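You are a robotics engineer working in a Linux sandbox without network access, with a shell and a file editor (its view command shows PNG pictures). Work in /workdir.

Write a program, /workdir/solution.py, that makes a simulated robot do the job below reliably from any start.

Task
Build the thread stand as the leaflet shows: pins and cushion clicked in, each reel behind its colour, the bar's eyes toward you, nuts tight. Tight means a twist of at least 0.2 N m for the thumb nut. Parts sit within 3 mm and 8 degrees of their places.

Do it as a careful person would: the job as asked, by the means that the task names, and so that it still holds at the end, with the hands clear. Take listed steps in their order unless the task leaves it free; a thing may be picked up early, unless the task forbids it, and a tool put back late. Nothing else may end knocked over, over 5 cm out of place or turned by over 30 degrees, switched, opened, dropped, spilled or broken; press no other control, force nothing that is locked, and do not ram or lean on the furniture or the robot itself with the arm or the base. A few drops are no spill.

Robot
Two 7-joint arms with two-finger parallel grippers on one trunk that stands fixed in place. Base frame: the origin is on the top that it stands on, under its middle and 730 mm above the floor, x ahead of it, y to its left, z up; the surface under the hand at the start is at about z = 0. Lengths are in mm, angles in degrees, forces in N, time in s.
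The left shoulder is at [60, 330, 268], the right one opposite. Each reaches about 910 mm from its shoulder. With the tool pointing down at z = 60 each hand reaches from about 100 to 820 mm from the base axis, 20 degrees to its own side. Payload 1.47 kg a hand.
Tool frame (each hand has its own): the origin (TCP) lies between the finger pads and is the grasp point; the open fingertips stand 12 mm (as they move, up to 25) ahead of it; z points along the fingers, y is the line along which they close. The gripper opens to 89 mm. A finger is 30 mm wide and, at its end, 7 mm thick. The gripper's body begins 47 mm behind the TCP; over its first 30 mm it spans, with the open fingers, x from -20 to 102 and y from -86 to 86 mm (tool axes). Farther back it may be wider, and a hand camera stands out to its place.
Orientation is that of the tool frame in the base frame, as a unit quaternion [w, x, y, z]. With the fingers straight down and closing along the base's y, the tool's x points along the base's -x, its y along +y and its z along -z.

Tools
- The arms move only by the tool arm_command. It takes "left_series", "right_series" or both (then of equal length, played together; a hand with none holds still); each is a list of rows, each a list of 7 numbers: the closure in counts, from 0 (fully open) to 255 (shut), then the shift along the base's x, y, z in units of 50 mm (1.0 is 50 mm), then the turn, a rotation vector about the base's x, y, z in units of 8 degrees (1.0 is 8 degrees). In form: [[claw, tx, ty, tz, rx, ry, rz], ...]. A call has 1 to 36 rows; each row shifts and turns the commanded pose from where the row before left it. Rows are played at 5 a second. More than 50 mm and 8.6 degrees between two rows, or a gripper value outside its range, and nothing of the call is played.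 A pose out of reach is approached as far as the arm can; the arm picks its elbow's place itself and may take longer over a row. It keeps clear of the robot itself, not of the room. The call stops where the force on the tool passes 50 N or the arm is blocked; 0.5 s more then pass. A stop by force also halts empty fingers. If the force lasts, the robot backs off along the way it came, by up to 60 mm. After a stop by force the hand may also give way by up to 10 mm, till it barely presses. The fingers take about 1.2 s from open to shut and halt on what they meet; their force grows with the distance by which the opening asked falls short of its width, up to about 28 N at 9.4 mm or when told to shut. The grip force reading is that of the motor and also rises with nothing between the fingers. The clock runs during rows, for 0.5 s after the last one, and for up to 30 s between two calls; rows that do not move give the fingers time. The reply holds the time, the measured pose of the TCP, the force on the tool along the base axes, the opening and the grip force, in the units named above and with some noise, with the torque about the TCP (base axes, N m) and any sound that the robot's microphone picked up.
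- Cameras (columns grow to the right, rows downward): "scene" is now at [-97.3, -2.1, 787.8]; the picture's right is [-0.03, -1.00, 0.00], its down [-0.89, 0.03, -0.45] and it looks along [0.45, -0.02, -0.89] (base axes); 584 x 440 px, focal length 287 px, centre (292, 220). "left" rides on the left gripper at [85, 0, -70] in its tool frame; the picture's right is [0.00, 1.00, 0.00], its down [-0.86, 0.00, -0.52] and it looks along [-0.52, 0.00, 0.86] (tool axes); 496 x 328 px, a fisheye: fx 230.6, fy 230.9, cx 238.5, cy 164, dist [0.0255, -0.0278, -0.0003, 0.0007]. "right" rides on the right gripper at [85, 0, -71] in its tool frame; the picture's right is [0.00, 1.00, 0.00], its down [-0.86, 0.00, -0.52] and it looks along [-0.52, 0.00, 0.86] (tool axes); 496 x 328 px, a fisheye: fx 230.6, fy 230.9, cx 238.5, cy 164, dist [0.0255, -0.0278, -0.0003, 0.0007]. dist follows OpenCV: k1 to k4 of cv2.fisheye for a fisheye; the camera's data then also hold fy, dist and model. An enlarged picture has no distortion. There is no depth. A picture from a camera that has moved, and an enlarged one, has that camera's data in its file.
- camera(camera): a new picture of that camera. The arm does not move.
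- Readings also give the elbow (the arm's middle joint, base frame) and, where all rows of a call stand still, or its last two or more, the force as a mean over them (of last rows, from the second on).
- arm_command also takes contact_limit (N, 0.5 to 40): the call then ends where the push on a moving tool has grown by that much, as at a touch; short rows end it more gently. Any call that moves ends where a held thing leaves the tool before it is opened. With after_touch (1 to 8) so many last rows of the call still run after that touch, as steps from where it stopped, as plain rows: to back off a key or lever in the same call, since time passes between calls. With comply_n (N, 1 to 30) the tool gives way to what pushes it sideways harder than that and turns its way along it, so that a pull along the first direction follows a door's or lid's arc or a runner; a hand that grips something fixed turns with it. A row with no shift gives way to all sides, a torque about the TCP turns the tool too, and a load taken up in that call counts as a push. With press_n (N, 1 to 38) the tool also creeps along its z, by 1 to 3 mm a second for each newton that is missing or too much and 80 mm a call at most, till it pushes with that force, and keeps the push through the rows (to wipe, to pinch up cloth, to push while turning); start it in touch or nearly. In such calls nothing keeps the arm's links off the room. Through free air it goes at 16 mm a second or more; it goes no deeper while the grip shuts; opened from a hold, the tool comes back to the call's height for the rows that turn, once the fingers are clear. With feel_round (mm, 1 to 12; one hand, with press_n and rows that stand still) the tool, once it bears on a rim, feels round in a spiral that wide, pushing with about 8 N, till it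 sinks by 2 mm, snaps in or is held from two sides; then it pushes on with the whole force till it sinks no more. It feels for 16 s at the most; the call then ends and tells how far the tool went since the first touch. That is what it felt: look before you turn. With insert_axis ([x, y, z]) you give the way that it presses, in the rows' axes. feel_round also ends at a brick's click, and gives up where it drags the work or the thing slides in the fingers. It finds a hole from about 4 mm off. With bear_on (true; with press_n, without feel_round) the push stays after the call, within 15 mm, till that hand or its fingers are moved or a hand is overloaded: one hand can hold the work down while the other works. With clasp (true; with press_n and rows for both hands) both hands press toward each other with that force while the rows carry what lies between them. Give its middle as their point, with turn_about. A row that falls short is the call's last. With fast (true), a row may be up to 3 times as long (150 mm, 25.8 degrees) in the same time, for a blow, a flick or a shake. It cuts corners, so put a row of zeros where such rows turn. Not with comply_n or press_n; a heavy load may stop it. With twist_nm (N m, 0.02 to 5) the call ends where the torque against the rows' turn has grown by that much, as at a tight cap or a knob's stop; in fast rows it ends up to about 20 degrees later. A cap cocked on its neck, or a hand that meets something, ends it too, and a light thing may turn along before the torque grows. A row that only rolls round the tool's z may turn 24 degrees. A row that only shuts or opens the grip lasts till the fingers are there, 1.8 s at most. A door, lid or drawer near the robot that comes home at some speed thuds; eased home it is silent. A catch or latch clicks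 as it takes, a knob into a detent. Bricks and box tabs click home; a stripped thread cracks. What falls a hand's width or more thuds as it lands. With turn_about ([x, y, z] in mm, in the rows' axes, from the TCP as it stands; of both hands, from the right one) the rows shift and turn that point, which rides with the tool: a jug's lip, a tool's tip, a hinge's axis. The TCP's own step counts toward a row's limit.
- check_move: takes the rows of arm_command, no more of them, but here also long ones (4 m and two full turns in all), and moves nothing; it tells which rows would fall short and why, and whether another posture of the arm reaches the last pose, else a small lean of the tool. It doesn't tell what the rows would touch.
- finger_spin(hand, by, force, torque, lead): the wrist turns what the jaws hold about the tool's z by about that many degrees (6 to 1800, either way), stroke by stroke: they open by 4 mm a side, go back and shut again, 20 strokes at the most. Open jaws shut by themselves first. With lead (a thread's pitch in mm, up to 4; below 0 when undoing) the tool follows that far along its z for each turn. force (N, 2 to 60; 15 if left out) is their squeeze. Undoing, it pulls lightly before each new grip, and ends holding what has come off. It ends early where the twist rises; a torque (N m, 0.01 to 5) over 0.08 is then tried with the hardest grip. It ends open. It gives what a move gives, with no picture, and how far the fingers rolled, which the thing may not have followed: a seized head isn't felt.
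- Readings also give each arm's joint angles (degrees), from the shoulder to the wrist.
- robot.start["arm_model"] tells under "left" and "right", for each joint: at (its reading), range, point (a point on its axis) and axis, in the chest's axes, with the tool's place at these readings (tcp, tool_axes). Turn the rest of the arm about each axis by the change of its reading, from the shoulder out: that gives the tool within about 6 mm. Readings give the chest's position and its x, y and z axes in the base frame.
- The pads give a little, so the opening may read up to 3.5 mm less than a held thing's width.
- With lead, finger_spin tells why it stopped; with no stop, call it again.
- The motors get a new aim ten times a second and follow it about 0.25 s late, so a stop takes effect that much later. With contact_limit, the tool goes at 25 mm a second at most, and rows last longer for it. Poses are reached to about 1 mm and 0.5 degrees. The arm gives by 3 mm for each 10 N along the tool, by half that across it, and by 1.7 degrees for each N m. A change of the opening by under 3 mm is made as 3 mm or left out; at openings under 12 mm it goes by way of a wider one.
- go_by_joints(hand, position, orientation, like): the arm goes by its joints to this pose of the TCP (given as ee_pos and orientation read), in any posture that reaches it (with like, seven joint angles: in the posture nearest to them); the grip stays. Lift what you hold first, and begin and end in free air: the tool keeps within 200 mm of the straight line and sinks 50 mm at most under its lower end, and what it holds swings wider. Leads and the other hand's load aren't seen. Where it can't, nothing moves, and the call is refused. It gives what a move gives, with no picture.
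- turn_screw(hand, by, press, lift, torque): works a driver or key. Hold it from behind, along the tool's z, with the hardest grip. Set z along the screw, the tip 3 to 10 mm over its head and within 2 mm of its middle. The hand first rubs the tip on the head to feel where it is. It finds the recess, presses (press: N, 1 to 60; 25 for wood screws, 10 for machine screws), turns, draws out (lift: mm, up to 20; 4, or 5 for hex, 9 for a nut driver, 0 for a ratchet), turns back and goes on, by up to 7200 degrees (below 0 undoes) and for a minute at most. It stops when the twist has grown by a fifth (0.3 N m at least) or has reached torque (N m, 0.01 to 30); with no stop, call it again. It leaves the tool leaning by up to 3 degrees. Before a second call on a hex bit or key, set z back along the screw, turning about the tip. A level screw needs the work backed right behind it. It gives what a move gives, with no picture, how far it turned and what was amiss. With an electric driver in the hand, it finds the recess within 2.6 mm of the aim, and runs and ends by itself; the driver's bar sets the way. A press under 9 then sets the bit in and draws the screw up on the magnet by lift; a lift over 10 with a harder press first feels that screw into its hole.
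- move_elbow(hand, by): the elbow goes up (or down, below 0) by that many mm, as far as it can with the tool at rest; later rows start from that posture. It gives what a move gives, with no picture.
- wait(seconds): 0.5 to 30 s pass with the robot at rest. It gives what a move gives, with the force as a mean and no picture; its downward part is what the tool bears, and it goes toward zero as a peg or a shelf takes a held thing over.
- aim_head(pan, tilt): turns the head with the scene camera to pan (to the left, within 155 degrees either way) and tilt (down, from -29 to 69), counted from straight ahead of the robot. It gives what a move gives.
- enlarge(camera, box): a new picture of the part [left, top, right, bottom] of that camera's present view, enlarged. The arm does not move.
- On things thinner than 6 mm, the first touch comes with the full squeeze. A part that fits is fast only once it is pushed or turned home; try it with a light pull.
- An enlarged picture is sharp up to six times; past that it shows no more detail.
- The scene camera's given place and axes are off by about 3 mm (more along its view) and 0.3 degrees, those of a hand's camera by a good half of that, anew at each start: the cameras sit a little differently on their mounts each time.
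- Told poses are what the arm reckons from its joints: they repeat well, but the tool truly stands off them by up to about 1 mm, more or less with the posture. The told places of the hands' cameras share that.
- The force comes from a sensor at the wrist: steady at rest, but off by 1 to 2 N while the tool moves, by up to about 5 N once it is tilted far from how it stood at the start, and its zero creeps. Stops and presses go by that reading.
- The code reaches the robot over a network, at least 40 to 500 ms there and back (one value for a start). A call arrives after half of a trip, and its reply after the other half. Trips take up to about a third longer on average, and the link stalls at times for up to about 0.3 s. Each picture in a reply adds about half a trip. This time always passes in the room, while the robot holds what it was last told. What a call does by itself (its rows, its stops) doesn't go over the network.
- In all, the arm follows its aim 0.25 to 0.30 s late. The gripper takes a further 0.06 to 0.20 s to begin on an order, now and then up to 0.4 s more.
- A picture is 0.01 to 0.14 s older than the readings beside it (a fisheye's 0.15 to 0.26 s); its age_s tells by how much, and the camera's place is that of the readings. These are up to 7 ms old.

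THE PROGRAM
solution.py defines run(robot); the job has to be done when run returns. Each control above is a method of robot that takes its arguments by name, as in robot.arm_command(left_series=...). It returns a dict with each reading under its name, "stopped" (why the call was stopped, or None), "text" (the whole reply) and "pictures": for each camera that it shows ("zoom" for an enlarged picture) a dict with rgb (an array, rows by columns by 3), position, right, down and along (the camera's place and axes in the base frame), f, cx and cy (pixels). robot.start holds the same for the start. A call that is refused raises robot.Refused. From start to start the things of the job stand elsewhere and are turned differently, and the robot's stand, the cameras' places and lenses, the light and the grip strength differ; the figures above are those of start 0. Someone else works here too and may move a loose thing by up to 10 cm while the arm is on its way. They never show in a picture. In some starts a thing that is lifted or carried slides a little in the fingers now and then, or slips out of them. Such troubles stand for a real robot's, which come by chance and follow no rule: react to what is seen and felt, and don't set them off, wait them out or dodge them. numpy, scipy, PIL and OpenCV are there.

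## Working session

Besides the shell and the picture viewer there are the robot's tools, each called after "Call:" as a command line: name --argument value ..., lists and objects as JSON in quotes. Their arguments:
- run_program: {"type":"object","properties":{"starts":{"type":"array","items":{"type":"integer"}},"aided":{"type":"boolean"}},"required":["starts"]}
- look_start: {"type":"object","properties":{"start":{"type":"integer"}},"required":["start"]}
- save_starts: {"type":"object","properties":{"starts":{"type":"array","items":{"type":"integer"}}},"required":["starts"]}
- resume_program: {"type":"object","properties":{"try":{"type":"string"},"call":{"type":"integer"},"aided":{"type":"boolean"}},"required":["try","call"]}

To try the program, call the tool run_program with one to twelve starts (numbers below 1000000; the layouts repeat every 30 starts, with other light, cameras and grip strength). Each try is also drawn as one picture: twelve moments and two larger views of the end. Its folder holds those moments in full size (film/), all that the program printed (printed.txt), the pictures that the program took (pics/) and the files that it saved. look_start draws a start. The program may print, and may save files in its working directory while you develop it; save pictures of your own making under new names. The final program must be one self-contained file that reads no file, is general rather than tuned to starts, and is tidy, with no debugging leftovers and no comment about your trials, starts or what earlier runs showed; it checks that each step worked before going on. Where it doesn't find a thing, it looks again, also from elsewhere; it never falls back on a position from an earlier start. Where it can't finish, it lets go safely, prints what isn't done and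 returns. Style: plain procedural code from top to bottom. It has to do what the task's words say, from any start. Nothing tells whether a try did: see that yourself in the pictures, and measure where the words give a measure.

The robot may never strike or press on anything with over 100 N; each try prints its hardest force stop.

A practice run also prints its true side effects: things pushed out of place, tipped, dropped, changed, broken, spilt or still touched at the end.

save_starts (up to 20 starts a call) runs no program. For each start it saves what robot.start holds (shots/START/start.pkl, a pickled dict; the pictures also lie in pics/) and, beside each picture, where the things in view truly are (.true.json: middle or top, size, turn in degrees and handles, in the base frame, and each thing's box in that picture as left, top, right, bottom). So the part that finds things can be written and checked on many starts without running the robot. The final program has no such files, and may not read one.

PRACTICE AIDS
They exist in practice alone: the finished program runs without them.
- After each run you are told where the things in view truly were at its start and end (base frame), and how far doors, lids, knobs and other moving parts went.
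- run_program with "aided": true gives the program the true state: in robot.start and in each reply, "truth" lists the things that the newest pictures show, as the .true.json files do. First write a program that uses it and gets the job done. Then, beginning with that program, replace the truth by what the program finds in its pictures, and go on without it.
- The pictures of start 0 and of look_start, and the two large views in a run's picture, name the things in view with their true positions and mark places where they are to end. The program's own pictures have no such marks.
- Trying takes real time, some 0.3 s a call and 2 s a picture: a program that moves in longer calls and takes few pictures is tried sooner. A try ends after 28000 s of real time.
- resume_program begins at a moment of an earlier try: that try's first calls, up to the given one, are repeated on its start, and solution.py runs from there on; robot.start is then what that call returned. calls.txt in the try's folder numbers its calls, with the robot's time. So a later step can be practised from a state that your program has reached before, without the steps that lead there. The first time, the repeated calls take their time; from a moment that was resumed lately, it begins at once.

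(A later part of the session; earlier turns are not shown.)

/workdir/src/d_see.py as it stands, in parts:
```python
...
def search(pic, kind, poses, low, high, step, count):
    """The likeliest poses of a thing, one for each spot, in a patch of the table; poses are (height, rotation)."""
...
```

Call:
run_program --starts '[0,7,12,16,19,22,24,28]' --aided true

```text
start 0: the program ran to its end; ended at 994 s after 477 calls; force stops 0; side effects: none; picture: runs/020_start0/film.png
truly, at the start (base frame, mm): thread stand base middle [254.0, 7.0, 64.0], turned 82.0 degrees; cotton reel middle [275.0, 224.0, 30.0], turned 4.0 degrees; cotton reel middle [210.0, 283.0, 30.0], turned 4.0 degrees; cotton reel middle [335.0, 228.0, 30.0], turned 4.0 degrees; cotton reel middle [215.0, 219.0, 30.0], turned 4.0 degrees; cotton reel middle [330.0, 292.0, 30.0], turned 4.0 degrees; cotton reel middle [270.0, 287.0, 30.0], turned 4.0 degrees; thimble middle [316.0, -376.0, 11.0], turned 131.0 degrees; guide bar middle [305.0, -220.0, 20.0], turned 0.0 degrees; reel pin middle [200.0, -265.0, 45.0], turned 0.0 degrees; reel pin middle [200.0, -310.0, 45.0], turned 0.0 degrees; reel pin middle [235.0, -265.0, 45.0], turned 0.0 degrees; reel pin middle [235.0, -310.0, 45.0], turned 0.0 degrees; reel pin middle [270.0, -265.0, 45.0], turned 0.0 degrees; reel pin middle [270.0, -310.0, 45.0], turned 0.0 degrees; pin cushion middle [319.0, -288.0, 30.0], turned 0.0 degrees
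truly, at the end (base frame, mm): thread stand base middle [242.0, -11.0, 64.0], turned -87.0 degrees; cotton reel middle [208.0, 94.0, 43.0], turned -25.0 degrees; cotton reel middle [209.0, 51.0, 43.0], turned -43.0 degrees; cotton reel middle [212.0, 8.0, 43.0], turned -55.0 degrees; cotton reel middle [214.0, -35.0, 43.0], turned -45.0 degrees; cotton reel middle [216.0, -78.0, 43.0], turned -48.0 degrees; cotton reel middle [218.0, -120.0, 43.0], turned -32.0 degrees; thimble middle [286.0, -55.0, 27.0], turned -170.0 degrees; guide bar middle [281.0, -10.0, 111.0], turned -87.0 degrees; reel pin middle [207.0, 95.0, 42.0], turned 79.0 degrees; reel pin middle [213.0, -34.0, 42.0], turned 50.0 degrees; reel pin middle [211.0, 9.0, 42.0], turned -42.0 degrees; reel pin middle [209.0, 52.0, 42.0], turned -65.0 degrees; reel pin middle [215.0, -77.0, 42.0], turned 55.0 degrees; reel pin middle [217.0, -120.0, 42.0], turned 56.0 degrees; pin cushion middle [282.0, 31.0, 27.0], turned 43.0 degrees
Not done: bar, nut, nut

start 7: the program ran to its end; ended at 166 s after 87 calls; force stops 0; side effects: none; picture: runs/020_start7/film.png
truly, at the start (base frame, mm): thread stand base middle [269.0, 9.0, 64.0], turned 86.0 degrees; cotton reel middle [275.0, 223.0, 30.0], turned 0.0 degrees; cotton reel middle [215.0, 287.0, 30.0], turned 0.0 degrees; cotton reel middle [335.0, 223.0, 30.0], turned 0.0 degrees; cotton reel middle [215.0, 223.0, 30.0], turned 0.0 degrees; cotton reel middle [335.0, 287.0, 30.0], turned 0.0 degrees; cotton reel middle [275.0, 287.0, 30.0], turned 0.0 degrees; thimble middle [364.0, -340.0, 17.0], turned 13.0 degrees; guide bar middle [305.0, -220.0, 20.0], turned 0.0 degrees; reel pin middle [200.0, -265.0, 45.0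], turned 0.0 degrees; reel pin middle [200.0, -310.0, 45.0], turned 0.0 degrees; reel pin middle [235.0, -265.0, 45.0], turned 0.0 degrees; reel pin middle [235.0, -310.0, 45.0], turned 0.0 degrees; reel pin middle [270.0, -265.0, 45.0], turned 0.0 degrees; reel pin middle [270.0, -310.0, 45.0], turned 0.0 degrees; pin cushion middle [319.0, -288.0, 30.0], turned 0.0 degrees
truly, at the end (base frame, mm): thread stand base middle [266.0, 20.0, 64.0], turned 18.0 degrees; cotton reel middle [275.0, 223.0, 30.0], turned 0.0 degrees; cotton reel middle [215.0, 287.0, 30.0], turned 0.0 degrees; cotton reel middle [335.0, 223.0, 30.0], turned 0.0 degrees; cotton reel middle [215.0, 223.0, 30.0], turned 0.0 degrees; cotton reel middle [335.0, 287.0, 30.0], turned 0.0 degrees; cotton reel middle [275.0, 287.0, 30.0], turned 0.0 degrees; thimble middle [364.0, -340.0, 17.0], turned 13.0 degrees; guide bar middle [305.0, -220.0, 20.0], turned 0.0 degrees; reel pin middle [200.0, -265.0, 45.0], turned 0.0 degrees; reel pin middle [200.0, -310.0, 45.0], turned 0.0 degrees; reel pin middle [235.0, -265.0, 45.0], turned 0.0 degrees; reel pin middle [235.0, -310.0, 45.0], turned 0.0 degrees; reel pin middle [270.0, -265.0, 45.0], turned 0.0 degrees; reel pin middle [270.0, -310.0, 45.0], turned 0.0 degrees; pin cushion middle [319.0, -288.0, 30.0], turned 0.0 degrees
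Not done: pin, pin, pin, pin, pin, pin, reel, reel, reel, reel, reel, reel, thimble, cushion, bar, nut, nut

start 12: the program ran to its end; ended at 864 s after 390 calls; force stops 0; side effects: none; picture: runs/020_start12/film.png
truly, at the start (base frame, mm): thread stand base middle [356.0, 138.0, 64.0], turned -22.0 degrees; cotton reel middle [375.0, 323.0, 30.0], turned 0.0 degrees; cotton reel middle [315.0, 387.0, 30.0], turned 0.0 degrees; cotton reel middle [435.0, 323.0, 30.0], turned 0.0 degrees; cotton reel middle [315.0, 323.0, 30.0], turned 0.0 degrees; cotton reel middle [435.0, 387.0, 30.0], turned 0.0 degrees; cotton reel middle [375.0, 387.0, 30.0], turned 0.0 degrees; thimble middle [450.0, -280.0, 9.0], turned -178.0 degrees; guide bar middle [405.0, -120.0, 20.0], turned 0.0 degrees; reel pin middle [300.0, -165.0, 45.0], turned 0.0 degrees; reel pin middle [300.0, -210.0, 45.0], turned 0.0 degrees; reel pin middle [335.0, -165.0, 45.0], turned 0.0 degrees; reel pin middle [335.0, -210.0, 45.0], turned 0.0 degrees; reel pin middle [370.0, -165.0, 45.0], turned 0.0 degrees; reel pin middle [370.0, -210.0, 45.0], turned 0.0 degrees; pin cushion middle [419.0, -188.0, 30.0], turned 0.0 degrees
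truly, at the end (base frame, mm): thread stand base middle [367.0, 147.0, 64.0], turned -87.0 degrees; cotton reel middle [380.0, 342.0, 30.0], turned -4.0 degrees; cotton reel middle [325.0, 410.0, 30.0], turned -4.0 degrees; cotton reel middle [440.0, 337.0, 30.0], turned -4.0 degrees; cotton reel middle [321.0, 346.0, 30.0], turned -4.0 degrees; cotton reel middle [445.0, 401.0, 30.0], turned -4.0 degrees; cotton reel middle [385.0, 405.0, 30.0], turned -4.0 degrees; thimble middle [450.0, -280.0, 9.0], turned -178.0 degrees; guide bar middle [404.0, -121.0, 20.0], turned 0.0 degrees; reel pin middle [299.0, -167.0, 45.0], turned -1.0 degrees; reel pin middle [300.0, -212.0, 45.0], turned 0.0 degrees; reel pin middle [335.0, -167.0, 45.0], turned 0.0 degrees; reel pin middle [335.0, -211.0, 45.0], turned 0.0 degrees; reel pin middle [370.0, -166.0, 45.0], turned 0.0 degrees; reel pin middle [370.0, -211.0, 45.0], turned 0.0 degrees; pin cushion middle [419.0, -189.0, 30.0], turned 0.0 degrees
Not done: pin, pin, pin, pin, pin, pin, reel, reel, reel, reel, reel, reel, thimble, cushion, bar, nut, nut

start 16: the program ran to its end; ended at 1119 s after 543 calls; force stops 1, the hardest at 50 N; side effects: none; picture: runs/020_start16/film.png
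truly, at the start (base frame, mm): thread stand base middle [352.0, 6.0, 64.0], turned -98.0 degrees; cotton reel middle [375.0, 223.0, 30.0], turned 0.0 degrees; cotton reel middle [315.0, 287.0, 30.0], turned 0.0 degrees; cotton reel middle [435.0, 223.0, 30.0], turned 0.0 degrees; cotton reel middle [315.0, 223.0, 30.0], turned 0.0 degrees; cotton reel middle [435.0, 287.0, 30.0], turned 0.0 degrees; cotton reel middle [375.0, 287.0, 30.0], turned 0.0 degrees; thimble middle [392.0, -391.0, 11.0], turned 108.0 degrees; guide bar middle [405.0, -220.0, 20.0], turned 0.0 degrees; reel pin middle [300.0, -265.0, 45.0], turned 0.0 degrees; reel pin middle [300.0, -310.0, 45.0], turned 0.0 degrees; reel pin middle [335.0, -265.0, 45.0], turned 0.0 degrees; reel pin middle [335.0, -310.0, 45.0], turned 0.0 degrees; reel pin middle [370.0, -265.0, 45.0], turned 0.0 degrees; reel pin middle [370.0, -310.0, 45.0], turned 0.0 degrees; pin cushion middle [419.0, -288.0, 30.0], turned 0.0 degrees
truly, at the end (base frame, mm): thread stand base middle [352.0, 6.0, 64.0], turned -98.0 degrees; cotton reel middle [375.0, 223.0, 30.0], turned 0.0 degrees; cotton reel middle [315.0, 287.0, 30.0], turned 0.0 degrees; cotton reel middle [435.0, 223.0, 30.0], turned 0.0 degrees; cotton reel middle [315.0, 223.0, 30.0], turned 0.0 degrees; cotton reel middle [435.0, 287.0, 30.0], turned 0.0 degrees; cotton reel middle [375.0, 287.0, 30.0], turned 0.0 degrees; thimble middle [392.0, -391.0, 11.0], turned 108.0 degrees; guide bar middle [404.0, -221.0, 20.0], turned 0.0 degrees; reel pin middle [326.0, 85.0, 21.0], turned -43.0 degrees; reel pin middle [338.0, 117.0, 42.0], turned 78.0 degrees; reel pin middle [331.0, 73.0, 43.0], turned -52.0 degrees; reel pin middle [334.0, -312.0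, 45.0], turned -20.0 degrees; reel pin middle [369.0, -266.0, 45.0], turned 0.0 degrees; reel pin middle [369.0, -311.0, 45.0], turned 0.0 degrees; pin cushion middle [418.0, -289.0, 30.0], turned 0.0 degrees
Not done: pin, pin, pin, pin, pin, reel, reel, reel, reel, reel, reel, thimble, cushion, bar, nut, nut

start 19: the program ran to its end; ended at 1188 s after 598 calls; force stops 0; side effects: none; picture: runs/020_start19/film.png
truly, at the start (base frame, mm): thread stand base middle [315.0, -9.0, 64.0], turned 169.0 degrees; cotton reel middle [325.0, 173.0, 30.0], turned 0.0 degrees; cotton reel middle [265.0, 237.0, 30.0], turned 0.0 degrees; cotton reel middle [385.0, 173.0, 30.0], turned 0.0 degrees; cotton reel middle [265.0, 173.0, 30.0], turned 0.0 degrees; cotton reel middle [385.0, 237.0, 30.0], turned 0.0 degrees; cotton reel middle [325.0, 237.0, 30.0], turned 0.0 degrees; thimble middle [339.0, -438.0, 9.0], turned -173.0 degrees; guide bar middle [355.0, -270.0, 20.0], turned 0.0 degrees; reel pin middle [250.0, -315.0, 45.0], turned 0.0 degrees; reel pin middle [250.0, -360.0, 45.0], turned 0.0 degrees; reel pin middle [285.0, -315.0, 45.0], turned 0.0 degrees; reel pin middle [285.0, -360.0, 45.0], turned 0.0 degrees; reel pin middle [320.0, -315.0, 45.0], turned 0.0 degrees; reel pin middle [320.0, -360.0, 45.0], turned 0.0 degrees; pin cushion middle [369.0, -338.0, 30.0], turned 0.0 degrees
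truly, at the end (base frame, mm): thread stand base middle [317.0, -43.0, 64.0], turned -93.0 degrees; cotton reel middle [291.0, 67.0, 43.0], turned -31.0 degrees; cotton reel middle [290.0, 22.0, 43.0], turned -29.0 degrees; cotton reel middle [287.0, -20.0, 43.0], turned -95.0 degrees; cotton reel middle [286.0, -64.0, 43.0], turned -31.0 degrees; cotton reel middle [284.0, -106.0, 43.0], turned -66.0 degrees; cotton reel middle [283.0, -149.0, 43.0], turned -40.0 degrees; thimble middle [356.0, -91.0, 27.0], turned -37.0 degrees; guide bar middle [355.0, -269.0, 20.0], turned 0.0 degrees; reel pin middle [292.0, 66.0, 42.0], turned -86.0 degrees; reel pin middle [290.0, 23.0, 42.0], turned -30.0 degrees; reel pin middle [288.0, -20.0, 42.0], turned 8.0 degrees; reel pin middle [286.0, -63.0, 42.0], turned -45.0 degrees; reel pin middle [284.0, -106.0, 42.0], turned 89.0 degrees; reel pin middle [282.0, -149.0, 42.0], turned -69.0 degrees; pin cushion middle [367.0, 0.0, 34.0], turned 105.0 degrees
Not done: cushion, bar, nut, nut

start 22: the program ran to its end; ended at 1199 s after 454 calls; force stops 0; side effects: none; picture: runs/020_start22/film.png
truly, at the start (base frame, mm): thread stand base middle [346.0, -6.0, 64.0], turned -138.0 degrees; cotton reel middle [375.0, 223.0, 30.0], turned 0.0 degrees; cotton reel middle [315.0, 287.0, 30.0], turned 0.0 degrees; cotton reel middle [435.0, 223.0, 30.0], turned 0.0 degrees; cotton reel middle [315.0, 223.0, 30.0], turned 0.0 degrees; cotton reel middle [435.0, 287.0, 30.0], turned 0.0 degrees; cotton reel middle [375.0, 287.0, 30.0], turned 0.0 degrees; thimble middle [390.0, -388.0, 11.0], turned 19.0 degrees; guide bar middle [411.0, -205.0, 19.0], turned -10.0 degrees; reel pin middle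 [300.0, -265.0, 45.0], turned 0.0 degrees; reel pin middle [300.0, -310.0, 45.0], turned 0.0 degrees; reel pin middle [335.0, -265.0, 45.0], turned 0.0 degrees; reel pin middle [335.0, -310.0, 45.0], turned 0.0 degrees; reel pin middle [370.0, -265.0, 45.0], turned 0.0 degrees; reel pin middle [370.0, -310.0, 45.0], turned 0.0 degrees; pin cushion middle [419.0, -288.0, 30.0], turned 0.0 degrees
truly, at the end (base frame, mm): thread stand base middle [343.0, -6.0, 64.0], turned -93.0 degrees; cotton reel middle [319.0, 104.0, 43.0], turned -12.0 degrees; cotton reel middle [316.0, 61.0, 43.0], turned -38.0 degrees; cotton reel middle [314.0, 17.0, 43.0], turned -36.0 degrees; cotton reel middle [312.0, -26.0, 43.0], turned -41.0 degrees; cotton reel middle [309.0, -69.0, 43.0], turned -66.0 degrees; cotton reel middle [307.0, -112.0, 43.0], turned -54.0 degrees; thimble middle [384.0, -53.0, 27.0], turned 68.0 degrees; guide bar middle [380.0, -7.0, 111.0], turned -93.0 degrees; reel pin middle [319.0, 103.0, 42.0], turned 106.0 degrees; reel pin middle [317.0, 60.0, 42.0], turned 112.0 degrees; reel pin middle [314.0, 17.0, 42.0], turned 8.0 degrees; reel pin middle [312.0, -26.0, 42.0], turned 70.0 degrees; reel pin middle [307.0, -111.0, 42.0], turned 44.0 degrees; reel pin middle [310.0, -68.0, 42.0], turned -6.0 degrees; pin cushion middle [387.0, 32.0, 27.0], turned 31.0 degrees
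The thread stand is built.

start 24: the program ran to its end; ended at 1144 s after 565 calls; force stops 1, the hardest at 50 N; side effects: none; picture: runs/020_start24/film.png
truly, at the start (base frame, mm): thread stand base middle [284.0, -83.0, 64.0], turned -20.0 degrees; cotton reel middle [325.0, 173.0, 30.0], turned 0.0 degrees; cotton reel middle [265.0, 237.0, 30.0], turned 0.0 degrees; cotton reel middle [385.0, 173.0, 30.0], turned 0.0 degrees; cotton reel middle [265.0, 173.0, 30.0], turned 0.0 degrees; cotton reel middle [385.0, 237.0, 30.0], turned 0.0 degrees; cotton reel middle [325.0, 237.0, 30.0], turned 0.0 degrees; thimble middle [364.0, -432.0, 9.0], turned 1.0 degrees; guide bar middle [355.0, -270.0, 20.0], turned 0.0 degrees; reel pin middle [250.0, -315.0, 45.0], turned 0.0 degrees; reel pin middle [250.0, -360.0, 45.0], turned 0.0 degrees; reel pin middle [285.0, -315.0, 45.0], turned 0.0 degrees; reel pin middle [285.0, -360.0, 45.0], turned 0.0 degrees; reel pin middle [320.0, -315.0, 45.0], turned 0.0 degrees; reel pin middle [320.0, -360.0, 45.0], turned 0.0 degrees; pin cushion middle [369.0, -338.0, 30.0], turned 0.0 degrees
truly, at the end (base frame, mm): thread stand base middle [288.0, -67.0, 64.0], turned -87.0 degrees; cotton reel middle [253.0, 39.0, 43.0], turned -35.0 degrees; cotton reel middle [255.0, -5.0, 43.0], turned -41.0 degrees; cotton reel middle [257.0, -48.0, 43.0], turned -41.0 degrees; cotton reel middle [260.0, -91.0, 43.0], turned -31.0 degrees; cotton reel middle [261.0, -134.0, 43.0], turned -60.0 degrees; cotton reel middle [263.0, -177.0, 43.0], turned -99.0 degrees; thimble middle [458.0, -433.0, 9.0], turned -65.0 degrees; guide bar middle [354.0, -272.0, 20.0], turned 0.0 degrees; reel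 pin middle [255.0, -4.0, 42.0], turned -24.0 degrees; reel pin middle [253.0, 39.0, 42.0], turned -50.0 degrees; reel pin middle [257.0, -47.0, 42.0], turned 32.0 degrees; reel pin middle [259.0, -90.0, 42.0], turned 66.0 degrees; reel pin middle [263.0, -176.0, 42.0], turned 65.0 degrees; reel pin middle [262.0, -133.0, 42.0], turned 58.0 degrees; pin cushion middle [369.0, -340.0, 30.0], turned 0.0 degrees
Not done: thimble, cushion, bar, nut, nut

start 28: the program ran to its end; ended at 959 s after 534 calls; force stops 0; side effects: none; picture: runs/020_start28/film.png
truly, at the start (base frame, mm): thread stand base middle [364.0, 155.0, 64.0], turned 17.0 degrees; cotton reel middle [375.0, 323.0, 30.0], turned 0.0 degrees; cotton reel middle [315.0, 387.0, 30.0], turned 0.0 degrees; cotton reel middle [435.0, 323.0, 30.0], turned 0.0 degrees; cotton reel middle [315.0, 323.0, 30.0], turned 0.0 degrees; cotton reel middle [435.0, 387.0, 30.0], turned 0.0 degrees; cotton reel middle [375.0, 387.0, 30.0], turned 0.0 degrees; thimble middle [375.0, -291.0, 11.0], turned -98.0 degrees; guide bar middle [405.0, -120.0, 20.0], turned 0.0 degrees; reel pin middle [300.0, -165.0, 45.0], turned 0.0 degrees; reel pin middle [300.0, -210.0, 45.0], turned 0.0 degrees; reel pin middle [335.0, -165.0, 45.0], turned 0.0 degrees; reel pin middle [335.0, -210.0, 45.0], turned 0.0 degrees; reel pin middle [370.0, -165.0, 45.0], turned 0.0 degrees; reel pin middle [370.0, -210.0, 45.0], turned 0.0 degrees; pin cushion middle [419.0, -188.0, 30.0], turned 0.0 degrees
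truly, at the end (base frame, mm): thread stand base middle [374.0, 108.0, 64.0], turned -86.0 degrees; cotton reel middle [337.0, 215.0, 43.0], turned 17.0 degrees; cotton reel middle [340.0, 173.0, 43.0], turned -34.0 degrees; cotton reel middle [342.0, 130.0, 43.0], turned -8.0 degrees; cotton reel middle [346.0, 84.0, 43.0], turned -36.0 degrees; cotton reel middle [348.0, 41.0, 43.0], turned -82.0 degrees; cotton reel middle [352.0, -1.0, 43.0], turned -71.0 degrees; thimble middle [419.0, 67.0, 27.0], turned -56.0 degrees; guide bar middle [413.0, 112.0, 123.0], turned -86.0 degrees; reel pin middle [340.0, 172.0, 42.0], turned -7.0 degrees; reel pin middle [337.0, 215.0, 42.0], turned 27.0 degrees; reel pin middle [343.0, 129.0, 42.0], turned 8.0 degrees; reel pin middle [346.0, 85.0, 42.0], turned 31.0 degrees; reel pin middle [348.0, 42.0, 42.0], turned -2.0 degrees; reel pin middle [351.0, -1.0, 42.0], turned 48.0 degrees; pin cushion middle [413.0, 151.0, 27.0], turned 22.0 degrees
Not done: bar, nut, nut
```

```bash
cd /workdir; grep -h "^real" runs/020_start*/log.txt; cat > dev/s.sh <<'E'
#!/bin/bash
# s.sh run : one-line summary of the steps
python - "$@" <<'P'
import sys,re,glob
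for pat in sys.argv[1:]:
  for d in sorted(glob.glob('/workdir/runs/'+pat), key=lambda d:int(d.split('start')[1])):
    out=[]; ev=''
    for l in open(d+'/log.txt'):
        if l.startswith('=== fill'):
            w=l.split(); out.append(f"{w[3][:2]}{'' if w[2]=='True' else '!FAIL'}@{w[-1]}{'['+ev+']' if ev else ''}"); ev=''
        elif l.startswith('REFUSED'): ev+='R'
        elif l.startswith('    pick False'): ev+='p'
        elif l.startswith('    insert False'): ev+='i'
        elif l.startswith('    sits False'): ev+='s'
        elif l.startswith('    held False'): ev+='h'
        elif l.startswith('    base_in None'): ev+='b'
        elif l.startswith('    find_base False'): ev+='F'
        elif l.startswith('    mount') and 'False' in l: ev+='M'
        elif l.startswith('Traceback'): ev+='EXC'
        elif l[0] in ' 0123456789' and not l.startswith('    '):
            if 'thud' in l: ev+='T'
            if 'blocked' in l or 'leant' in l: ev+='X'
            if 'out of reach' in l: ev+='O'
            if 'passed' in l or 'force limit' in l: ev+='N'
            if re.search(r'go_ travel<put_back', l): ev+='u'
            if re.search(r'arm press_home', l) and not ev.endswith('H'): ev+='H'
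            if re.search(r'go_ travel<stand_up', l): ev+='U'
            if re.search(r'no longer|has left|leaves|slipped', l): ev+='L'
    print(d.split('/')[-1], ' '.join(out), ev)
P
E
chmod +x dev/s.sh; dev/s.sh '020*'
```

```text
real 1129.8969202041626 cpu 136.617371693
real 1231.605061531067 cpu 435.112428982
real 1680.2803511619568 cpu 468.468174226
real 1674.1537573337555 cpu 421.720067505
real 1476.5968582630157 cpu 55.412139959
real 1612.1055123806 cpu 483.193851399
real 1225.4600093364716 cpu 244.917779351
real 169.16733193397522 cpu 22.982941015
020_start0 pi@102 pi@131 pi@152 pi@194[p] pi@220[h] pi@242 re@265 re@285 re@307 re@328 re@349 re@372 th@397 cu@419 ba!FAIL@477[ss] 
020_start7  XXXXXXXX
020_start12 pi!FAIL@356[RRRRuRRRRuRRRRuRRRRuRRRRuRRRRuRRRRuRRRRu] 
020_start16 pi@148[bbMbhhhhuhhh] pi!FAIL@541[iHsshhhhuhhhiuhhiHpuNuu] 
020_start19 pi@131[hhh] pi@157[h] pi@178 pi@209[hh] pi@232 pi@268[hhh] re@290 re@310 re@335[h] re@357 re@378 re@399 th@479[ppU] cu!FAIL@598[Hp] 
020_start22 pi@83 pi@109[h] pi@130 pi@152 pi@174 pi@197 re@219 re@241 re@261 re@280 re@303 re@325 th@348 cu@371 ba@393 nu@425[b] nu@452 
020_start24 pi@107[hh] pi@133[h] pi@158[h] pi@181 pi@204 pi@300[Nphhhhu] re@322 re@344 re@366 re@387 re@409 re@429[R] th!FAIL@564[ppppp] 
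020_start28 pi@101 pi@128[Rh] pi@150 pi@172 pi@195 pi@219 re@241 re@263 re@284 re@306 re@341[p] re@427[ppppp] th@450 cu@473 ba!FAIL@533[ss] 
```

View /workdir/runs/020_start22/film.png

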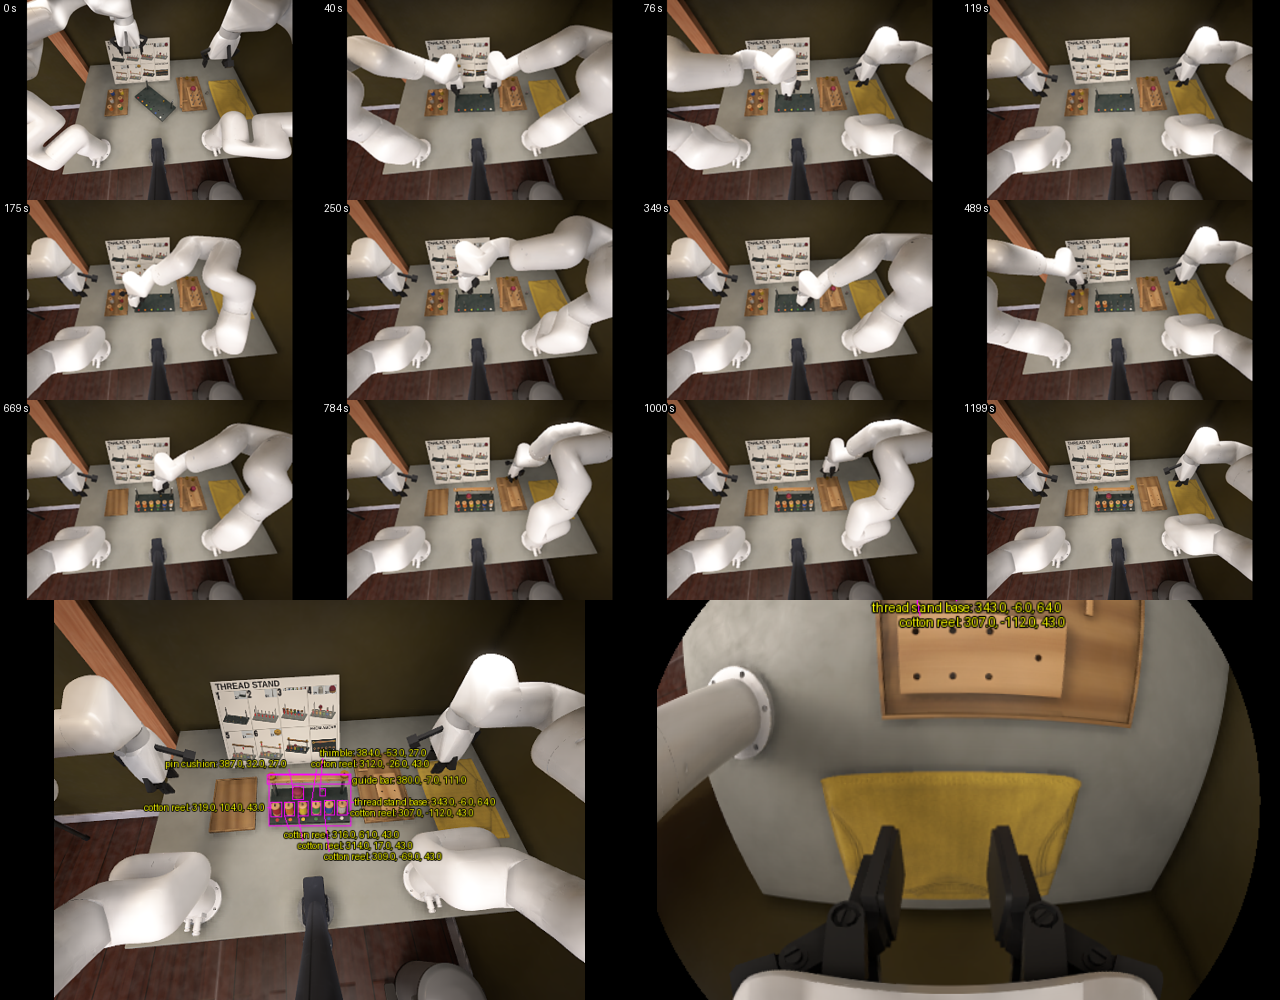

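```bash
cd /workdir; sed -n 1,45p runs/020_start7/log.txt | grep -v " enl " | sed -E 's/<face_base<prepare_base//; s/ +/ /g' | cut -c1-330
```

```text
 1 1.7 mov unfold_arms | l [549.5 17.5 260.1] d[-0.2 0.2 0. ] y-0 g88.8 F[ 0. 0.3 -0.4] J3 88 J7 -118 E[301 357 440] 
 2 2.9 arm unfold_arms | l [549.6 17.7 240.2] d[0.1 0.2 0.2] y0 g88.8 F[-0.3 0.1 -0.2] J3 86 J7 -117 E[304 361 436] 
 3 7.3 arm unfold_arms | l [329.9 364.1 229.4] d[-0.1 -0.9 -0.6] y0 g88.8 F[ 0. -0.4 0. ] J3 131 J7 -131 E[ 26 618 335] 
 4 11.5 go_ unfold_arms | l [330.1 365.3 230.1] d[0.1 0.3 0.1] y90 g88.8 F[0. 0.3 0. ] J3 -8 J7 -92 E[-93 342 523] 
 5 17.1 go_ unfold_arms | r [ 330.1 -364.9 229.4] d[-66.3 -6.7 -99.1] y-90 g88.8 F[0.2 0.3 0.1] J3 -8 J7 -92 E[ -94 -343 522] 
 find_base True [269.7 7.5 0. ] T [(array([269., 9., 64.]), 86.0, 0)]
 9 22.1 arm set_gap<slide_base | l [330.2 365.2 230. ] d[ 0.1 -0.1 -0.1] y90 g45.6 F[0.2 0.1 0.1] J3 -8 J7 -92 E[-93 342 523] | r [ 330.1 -365. 229.4] d[ 0. -0.1 0. ] y-90 g44.4 F[0.4 0.2 0.1] J3 -8 J7 -92 E[ -94 -342 522] 
 10 25.4 go_ travel<slide_base | l [235.3 125.2 204.5] d[ -94.8 -240.1 -25.6] y176 g45.6 F[ 0.5 0.2 -0.8] J3 14 J7 36 E[-78 405 521] 
 11 26.6 arm travel | l [235.2 125. 167.3] d[-0.1 0. 0.3] y176 g45.6 F[-0.3 -0.4 0.2] J3 16 J7 36 E[-69 398 527] 
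 12 28.6 go_ travel<slide_base | r [ 220.1 -104.3 204.5] d[-110. 260.6 -24.9] y-4 g44.4 F[ 0.3 -0.1 -0.1] J3 -2 J7 -120 E[ -14 -451 530] 
 13 29.8 arm travel | r [ 219.9 -104.8 167.2] d[-0.3 -0.3 0.2] y-4 g44.4 F[0.1 0.1 0. ] J3 -3 J7 -120 E[ -7 -441 536] 
 14 33.9 arm slide_base | l [234.7 125.2 92.7] d[-0.6 0.2 0.7] y176 g45.6 F[0.2 0.2 0. ] J3 19 J7 36 E[-28 368 550] | r [ 220.2 -105. 92.3] d[ 0. -0.5 0.3] y-4 g44.4 F[ 0.2 0. -0.4] J3 -4 J7 -120 E[ 22 -397 556] 
 15 35.9 arm set_gap<slide_base | l [234.6 126.2 92.5] d[-0.7 1.2 0.5] y176 g12.8 F[-0.2 3.1 0.6] J3 19 J7 36 E[-28 368 550] | r [ 220.4 -103.6 92.7] d[0.2 0.9 0.7] y-4 g12.8 F[ 0.2 4.7 -0.2] J3 -4 J7 -120 E[ 22 -396 556] 
 16 39.8 arm slide_base | l [341.8 105.4 92.3] d[-44.5 61.2 0.3] y125 g0.0 F[-0.1 0.4 -0.3] J3 6 J7 -18 E[ 69 317 565] | r [151. -29.4 90.5] d[ -5.4 -81.2 -1.5] y-56 g12.8 F[-0.1 -0.9 0.9] J3 18 J7 -57 E[ 28 -349 563] stopped in row 15 (left hand): the held thing left the tool 
 17 41.6 arm set_gap<slide_base | l [340.6 105.4 92.2] d[-1.2 0. -0.1] y125 g44.8 F[-0.1 0.2 0. ] J3 6 J7 -18 E[ 68 318 565] | r [151. -29.4 90.5] d[0. 0. 0.] y-56 g45.6 F[ 0.2 0. -0.1] J3 18 J7 -57 E[ 28 -349 563] 
 18 43.3 arm slide_base | l [341.1 105.3 205.2] d[-0.7 -0.1 0.2] y125 g44.8 F[0.1 0.1 0. ] J3 6 J7 -19 E[ 14 353 561] | r [150.9 -29.3 205.3] d[-0.1 0.1 0.3] y-56 g45.6 F[-0.1 0.4 -0.3] J3 15 J7 -58 E[ -9 -411 546] 
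 19 45.5 go_ travel<park<table_pictures | l [329.6 365.1 229.9] d[-12.2 259.7 24.9] y90 g44.8 F[0.2 0. 0.3] J3 -8 J7 -92 E[-95 343 522] 
 20 47.5 go_ travel<park<table_pictures | r [ 329.7 -365.7 229.7] d[ 178.7 -336.3 24.7] y-90 g45.6 F[0.1 0.5 0. ] J3 -8 J7 -92 E[ -94 -342 522] 
 find_base True [264.5 17.8 -0.1] T [(array([264., 20., 64.]), 46.0, 0)]
 24 52.2 arm set_gap<slide_base | l [329.7 365. 229.8] d[ 0.1 -0.1 -0.1] y90 g44.8 F[0. 0. 0.2] J3 -8 J7 -92 E[-94 343 522] | r [ 329.9 -365.2 229.8] d[0.2 0.5 0.1] y-90 g45.6 F[ 0.1 0.3 -0.1] J3 -8 J7 -92 E[ -94 -342 522] 
 25 54.9 go_ travel<slide_base | l [313.3 130.1 205.1] d[ -16.3 -235. -24.8] y136 g44.8 F[-0.2 -0.4 0. ] J3 -2 J7 -4 E[ -7 390 552] 
 26 56.1 arm travel | l [314.1 130.4 167. ] d[0.4 0.5 0.1] y136 g44.8 F[ 0. 0.2 -0.1] J3 -2 J7 -4 E[ 5 380 556] 
 27 58.3 go_ travel<slide_base | r [154.2 -36.3 204.9] d[-175.5 329.4 -24.8] y-44 g45.6 F[0.4 0.4 0. ] J3 1 J7 -65 E[ 25 -429 547] 
 28 59.6 arm travel | r [155. -36.8 167.1] d[ 0.3 -0.5 0.2] y-44 g45.6 F[0. 0.4 0.1] J3 1 J7 -65 E[ 29 -416 551] 
 29 63.6 arm slide_base | l [313.6 130. 91.7] d[-0.1 0.1 -0.2] y136 g44.8 F[-0.2 -0.3 0. ] J3 -2 J7 -5 E[ 45 345 565] | r [154.8 -37. 92. ] d[ 0.1 -0.7 0.1] y-44 g45.6 F[0.2 0.5 0.2] J3 2 J7 -65 E[ 46 -366 563] 
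 30 65.6 arm set_gap<slide_base | l [313.8 130.2 91.7] d[ 0.1 0.3 -0.2] y136 g12.8 F[ 1.2 1.6 -0.1] J3 -2 J7 -5 E[ 45 345 565] | r [155.3 -36.1 92.3] d[0.6 0.2 0.4] y-44 g12.8 F[2.3 2.2 0. ] J3 2 J7 -65 E[ 46 -366 563] 
 31 69.2 arm slide_base | l [374.9 58.4 92. ] d[-11.5 56.2 -0. ] y96 g0.0 F[ 0.1 0.1 -0.1] J3 -2 J7 -44 E[109 287 558] | r [143.4 30.5 88.8] d[-29.5 -57.3 -3.2] y-85 g12.8 F[-0.5 0.4 -0.2] J3 11 J7 -19 E[ 63 -299 564] stopped in row 13 (left hand): the held thing left the tool 
 32 71.2 arm set_gap<slide_base | l [374.8 58.4 91.9] d[-0.1 0. -0.1] y96 g45.2 F[0.1 0. 0.1] J3 -2 J7 -44 E[109 287 558] | r [143.4 30.5 88.7] d[ 0. 0. -0.1] y-85 g45.6 F[-0.1 0.2 0.1] J3 11 J7 -19 E[ 63 -299 564] 
 33 72.8 arm slide_base | l [374.9 58.3 205.1] d[ 0. -0.1 0.1] y96 g45.2 F[ 0.1 -0.1 -0.2] J3 -2 J7 -44 E[ 66 326 566] | r [143.2 30. 204.9] d[-0.2 -0.5 -0.1] y-85 g45.6 F[0. 0.3 0. ] J3 11 J7 -21 E[ 35 -361 563] 
 34 74.8 go_ travel<park<table_pictures | l [329.5 365.6 229.8] d[-45.4 307.2 24.8] y90 g45.2 F[ 0.2 -0.4 0. ] J3 -8 J7 -92 E[-93 342 523] 
 35 77.0 go_ travel<park<table_pictures | r [ 329.8 -365. 230.3] d[ 186.4 -395.5 25.3] y-90 g45.6 F[0. 0.4 0. ] J3 -8 J7 -92 E[ -95 -342 522] 
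 find_base True [266.6 18.5 0.1] T [(array([266., 20., 64.]), 18.0, 0)]
 39 81.5 arm set_gap<slide_base | l [329.9 365.3 229.8] d[ 0.4 -0.3 0. ] y90 g45.2 F[-0.3 -0.1 -0.1] J3 -8 J7 -92 E[-93 342 523] | r [ 329.8 -365.1 230.1] d[ 0. -0.1 -0.2] y-90 g45.6 F[-0.2 0.5 -0.3] J3 -8 J7 -92 E[ -94 -342 522] 
 40 84.2 go_ travel<slide_base | l [144. 22.9 205.4] d[-185.5 -342.7 -24.4] y108 g45.2 F[0. 0. 0.1] J3 2 J7 2 E[ 30 420 550] 
 41 85.4 arm travel | l [144.4 23.1 166.1] d[ 0.1 0.3 -1. ] y108 g44.8 F[-0.3 0.1 0. ] J3 2 J7 2 E[ 34 404 555] 
 42 87.2 go_ travel<slide_base | r [414.9 -24.8 230. ] d[ 85.1 340.2 -0.3] y-76 g45.6 F[-0.5 -1.3 -0.4] J3 8 J7 -61 E[ 99 -295 561] stopped (right hand): the arm was blocked ['the right forearm leant on something, up to 82 N']
```

```bash
cd /workdir; grep -v " enl " runs/020_start12/log.txt | sed -E 's/<face_base<prepare_base//; s/ +/ /g' | cut -c1-260 | grep -v "^ near\|base_in" | sed -n 1,75p | grep -v calibrate
```

```text
 1 1.5 arm unfold_arms | l [430. 170.5 239.8] d[ 0. 0.2 -0.2] y0 g88.8 F[-0.5 0. -0.2] J3 -15 J7 -154 E[ 54 352 565] 
 2 4.6 arm unfold_arms | l [330.1 364.8 229.7] d[ 0.1 -0.2 -0.3] y0 g88.8 F[-0.1 -0.2 0.2] J3 -28 J7 -167 E[-90 436 502] 
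 3 7.2 go_ unfold_arms | l [329.9 365. 230.1] d[-0.1 0. 0.1] y90 g88.8 F[-0.2 0. 0.1] J3 -11 J7 -90 E[-95 355 521] 
 4 9.8 go_ unfold_arms | r [ 329.5 -365. 230. ] d[-105.1 -206.5 -52.8] y-90 g88.8 F[ 0. 0.3 -0.1] J3 -8 J7 -92 E[ -94 -342 522] 
 find_base True [349.4 137.4 -0.1] T [(array([356., 138., 64.]), -22.0, 0)]
 8 16.6 arm set_gap<slide_base | l [330. 364.9 230. ] d[ 0.1 -0.1 -0.1] y90 g44.8 F[-0.1 0. -0.1] J3 -11 J7 -90 E[-95 355 521] | r [ 329.8 -364.8 230.2] d[0.3 0.2 0.2] y-90 g44.5 F[ 0.2 0.3 -0.2] J3 -8 J7 -92 E[ -94 -342 523] 
 9 21.1 go_ travel<slide_base | l [257.9 219.1 205. ] d[ -72. -145.9 -25.1] y-112 g44.8 F[ 0.1 -0.3 0.1] J3 8 J7 91 E[-132 390 487] 
 10 22.6 arm travel | l [257.6 218.3 167.1] d[-0.5 -0.5 0.2] y-112 g44.8 F[-0.2 0.1 -0.1] J3 9 J7 91 E[-123 387 496] 
 11 25.9 go_ travel<slide_base | r [472.9 132.5 205.3] d[143.4 497.5 -24.7] y-112 g44.5 F[-0.1 -0.1 -0.1] J3 -3 J7 -21 E[ 187 -182 493] 
 12 28.1 arm travel | r [471. 135.6 166.6] d[-0.8 1.6 -0.3] y-112 g44.5 F[ 0.3 0. -0.3] J3 -2 J7 -21 E[ 190 -176 487] 
 13 32.4 arm slide_base | l [258.3 218.6 91.7] d[ 0.2 -0.2 -0.2] y-112 g44.8 F[-0.5 -0.1 0.1] J3 12 J7 90 E[-81 370 527] | r [470.7 135.6 91.6] d[-1.1 1.6 -0.3] y-112 g44.5 F[ 0. 0.2 -0.3] J3 -2 J7 -20 E[ 202 -164 470] 
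 14 34.6 arm set_gap<slide_base | l [261.2 217. 93.4] d[ 3.1 -1.8 1.5] y-112 g12.8 F[ 5.4 -2.1 0. ] J3 12 J7 90 E[-80 370 528] | r [475.5 133.1 92.2] d[ 3.7 -0.9 0.3] y-112 g12.8 F[ 6.2 -0.5 -0.2] J3 -2 J7 -20 E[ 203 -164 470] 
 15 40.1 arm slide_base | l [402.5 263.1 92.1] d[-3.5 0.1 0.1] y-180 g12.8 F[-9.6 2.7 6.9] J3 -9 J7 13 E[ 69 336 566] | r [409.2 33.4 91.8] d[ 3.2 0.4 -0.2] y180 g12.8 F[ 7.7 0.8 -0.3] J3 -16 J7 42 E[ 137 -218 533] 
 16 42.6 arm set_gap<slide_base | l [402.4 263.2 92. ] d[-3.6 0.2 0. ] y-180 g44.8 F[-0.3 -0.1 0.2] J3 -9 J7 13 E[ 69 336 566] | r [409.1 33.5 91.8] d[ 3.1 0.5 -0.2] y180 g44.8 F[ 0.4 0.3 -0.2] J3 -16 J7 42 E[ 137 -218 533] 
 17 44.5 arm slide_base | l [406.1 262.7 205.1] d[ 0.1 -0.3 0.1] y-180 g44.8 F[-0.1 0.1 0.3] J3 -8 J7 14 E[ 8 356 560] | r [405. 34.4 204.7] d[-1. 1.4 -0.3] y-180 g44.8 F[ 0.1 0.2 -0.2] J3 -16 J7 45 E[ 114 -260 552] 
 18 47.6 go_ travel<park<table_pictures | l [330.2 365.5 229.5] d[-75.8 102.5 24.5] y90 g44.8 F[-0.2 0. 0.2] J3 -8 J7 -92 E[-94 341 523] 
 19 51.3 go_ travel<park<table_pictures | r [ 329.7 -365. 229.9] d[ -76.3 -398. 24.9] y-90 g44.8 F[ 0.3 0.5 -0.1] J3 -8 J7 -92 E[ -93 -342 523] 
 find_base True [359.4 145.9 0.1] T [(array([367., 147., 64.]), -87.0, 0)]
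 28 63.1 arm rise<travel | l [334.8 145.4 185.1] d[0.4 0.6 0.1] y3 g44.8 F[ 0. 0.2 -0.3] J3 -13 J7 -138 E[ 16 396 555] 
 35 73.8 arm rise<travel | l [313.3 163.9 205.3] d[-0.3 0. 0.3] y-107 g44.8 F[-0.3 -0.2 0.2] J3 10 J7 100 E[-48 365 543] 
 mount left True [2.02, 0.41, -2.98, 0.06, 0.07, -0.02] [366.7 146.3 0. ]
 42 89.8 arm rise<travel | r [341. 145. 184.4] d[-0.8 -0.2 -0.6] y3 g44.8 F[ 0.2 0.4 -0.1] J3 16 J7 -119 E[ 148 -220 530] 
 49 100.7 arm rise<travel | r [323.1 124. 205.5] d[-0.2 -0.2 0.5] y113 g44.8 F[-0.1 0.4 -0.3] J3 -2 J7 127 E[ 113 -234 545] 
 mount right True [0.05, -0.02, 1.49, -0.07, -0.08, 0.23] [367. 146.1 0. ]
 mount scene True [-1.12, 0.85, 5.61, 0.42, 0.17, 0.25] [367. 146.1 0. ]
 find_base True [367. 146.1 0. ] T [(array([367., 147., 64.]), -87.0, 0)]
 S bar [ 404.1 -116.5 20. ] tilt 0.0 yaw -0.2 sc 0.55 s [0.29, 0.53]
 S reel [322.6 346.5 29. ] tilt 0.0 yaw 0.0 sc 0.77 s [-0.49, 0.15]
 S reel [440.6 336.9 29. ] tilt 0.0 yaw 0.0 sc 0.74 l [0.23, 1.0]
 S reel [382.2 341.9 29. ] tilt 0.0 yaw 0.0 sc 0.72 s [0.68, 0.48]
 S reel [385.4 405.3 29. ] tilt 0.0 yaw 0.0 sc 0.83 l [0.23, 0.24]
 S reel [445.5 400.7 29. ] tilt 0.0 yaw 0.0 sc 0.89 l [-0.11, -0.41]
 S reel [325.3 409.8 29. ] tilt 0.0 yaw 0.0 sc 0.89 l [0.64, 0.91]
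 S cushion [ 420. -189.6 29. ] tilt 0.0 yaw 0.0 sc 0.76 s [0.71, 0.18]
 S nut [ 514.2 -166.3 14. ] tilt 0.0 yaw 0.0 sc 0.81 s [0.24, 1.0]
 S nut [ 513.9 -213.2 14. ] tilt 0.0 yaw 0.0 sc 0.80 s [0.26, 1.02]
 S pin [ 300.4 -210. 44. ] tilt 0.0 yaw 0.0 sc 0.88 r [0.04, 0.0]
 S pin [ 335.6 -210.2 44. ] tilt 0.0 yaw 0.0 sc 0.88 r [0.03, 0.01]
 S pin [ 370.9 -210.3 44. ] tilt 0.0 yaw 0.0 sc 0.83 r [0.04, -0.01]
 S pin [ 299.8 -165.5 44. ] tilt 0.0 yaw 0.0 sc 0.75 s [0.04, 0.03]
 S pin [ 334.8 -165.8 44. ] tilt 0.0 yaw 0.0 sc 0.63 s [0.05, 0.05]
 S pin [ 369.9 -165.9 44. ] tilt 0.0 yaw 0.0 sc 0.60 s [0.07, 0.07]
 78 177.8 arm set_gap<pick | r [ 330.7 -364.8 230.3] d[0.2 0.1 0. ] y-90 g17.6 F[ 0. 0.7 -0.1] J3 -8 J7 -92 E[ -93 -342 523] 
 79 180.7 go_ travel<look_closely<pick | r [ 300.2 -165.8 204.9] d[-30.3 199.1 -25.4] y-138 g17.6 F[-0.1 0.5 -0.3] J3 -10 J7 -2 E[ -24 -427 537] 
 80 182.3 arm travel<look_closely | r [ 300. -166. 128.3] d[ 0.2 -0.5 0.6] y-138 g17.6 F[-0.1 0.9 -0.1] J3 -10 J7 -2 E[ 1 -401 551] 
 82 184.5 arm pick | r [ 299.4 -165.6 116. ] d[-0.2 -0.2 -0. ] y-138 g17.6 F[-0.1 0.4 -0.2] J3 -11 J7 -2 E[ 8 -395 554] 
 83 188.5 arm pick | r [ 299.1 -165.9 48.5] d[-0.5 -0.5 0.2] y-138 g17.6 F[ 0.1 0.5 -0.2] J3 -12 J7 -4 E[ 58 -346 565] 
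 84 190.6 arm set_gap<pick | r [ 299.1 -165.9 48.5] d[-0.5 -0.5 0.2] y-138 g6.1 F[ 0. 0.6 -0.1] J3 -12 J7 -4 E[ 58 -346 565] 
 85 192.4 arm pick | r [ 299.4 -165.5 61.8] d[-0.2 -0.1 -0.5] y-138 g6.1 F[-0.1 0.6 -0.4] J3 -11 J7 -3 E[ 47 -357 564] 
 pick True pin
 86 194.5 arm rise<travel | r [ 299.2 -165.8 205.3] d[-0.4 -0.4 0.3] y-138 g6.1 F[-0.1 0.8 -0.3] J3 -9 J7 -2 E[ -26 -427 536] 
REFUSED go_by_joints travel<bring<place_part it found no way there; nothing moved
REFUSED go_by_joints travel<bring<place_part it found no way there; nothing moved
REFUSED go_by_joints travel<bring<place_part it found no way there; nothing moved
REFUSED go_by_joints travel<bring<place_part it found no way there; nothing moved
 87 197.1 go_ travel<put_back | r [ 299.2 -165.8 205.3] d[-0.4 -0.4 0.3] y-138 g6.1 F[ 0.2 0.9 -0.3] J3 -9 J7 -2 E[ -26 -427 536] 
 88 198.9 arm travel | r [ 299.3 -166.6 87.9] d[ 0.2 -0.7 -0.6] y-138 g6.1 F[ 0. 0.7 -0.2] J3 -11 J7 -3 E[ 26 -377 560] 
 89 201.7 arm put_back<place_part | r [ 299.7 -166.3 48.4] d[ 0.6 -0.4 1.9] y-138 g6.1 F[0. 0.6 0.4] J3 -12 J7 -4 E[ 59 -346 565] stopped in row 4 (right hand): touch 
 90 203.6 arm set_gap<put_back<place_part | r [ 299.7 -166.3 48.4] d[0. 0. 0.] y-138 g16.8 F[ 0.1 0.8 -0.2] J3 -12 J7 -4 E[ 59 -346 565] 
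 91 205.6 arm rise<travel | r [ 299.2 -166.2 204.2] d[-0.5 0.1 -0.8] y-138 g16.8 F[ 0.1 0.6 -0.5] J3 -8 J7 -3 E[ -29 -422 537] 
 92 208.4 go_ travel<park<table_pictures | r [ 330.6 -365.1 230.3] d[ 30.9 -198.8 25.3] y-90 g16.8 F[-0.3 0.8 -0.3] J3 -8 J7 -92 E[ -93 -343 523] 
```

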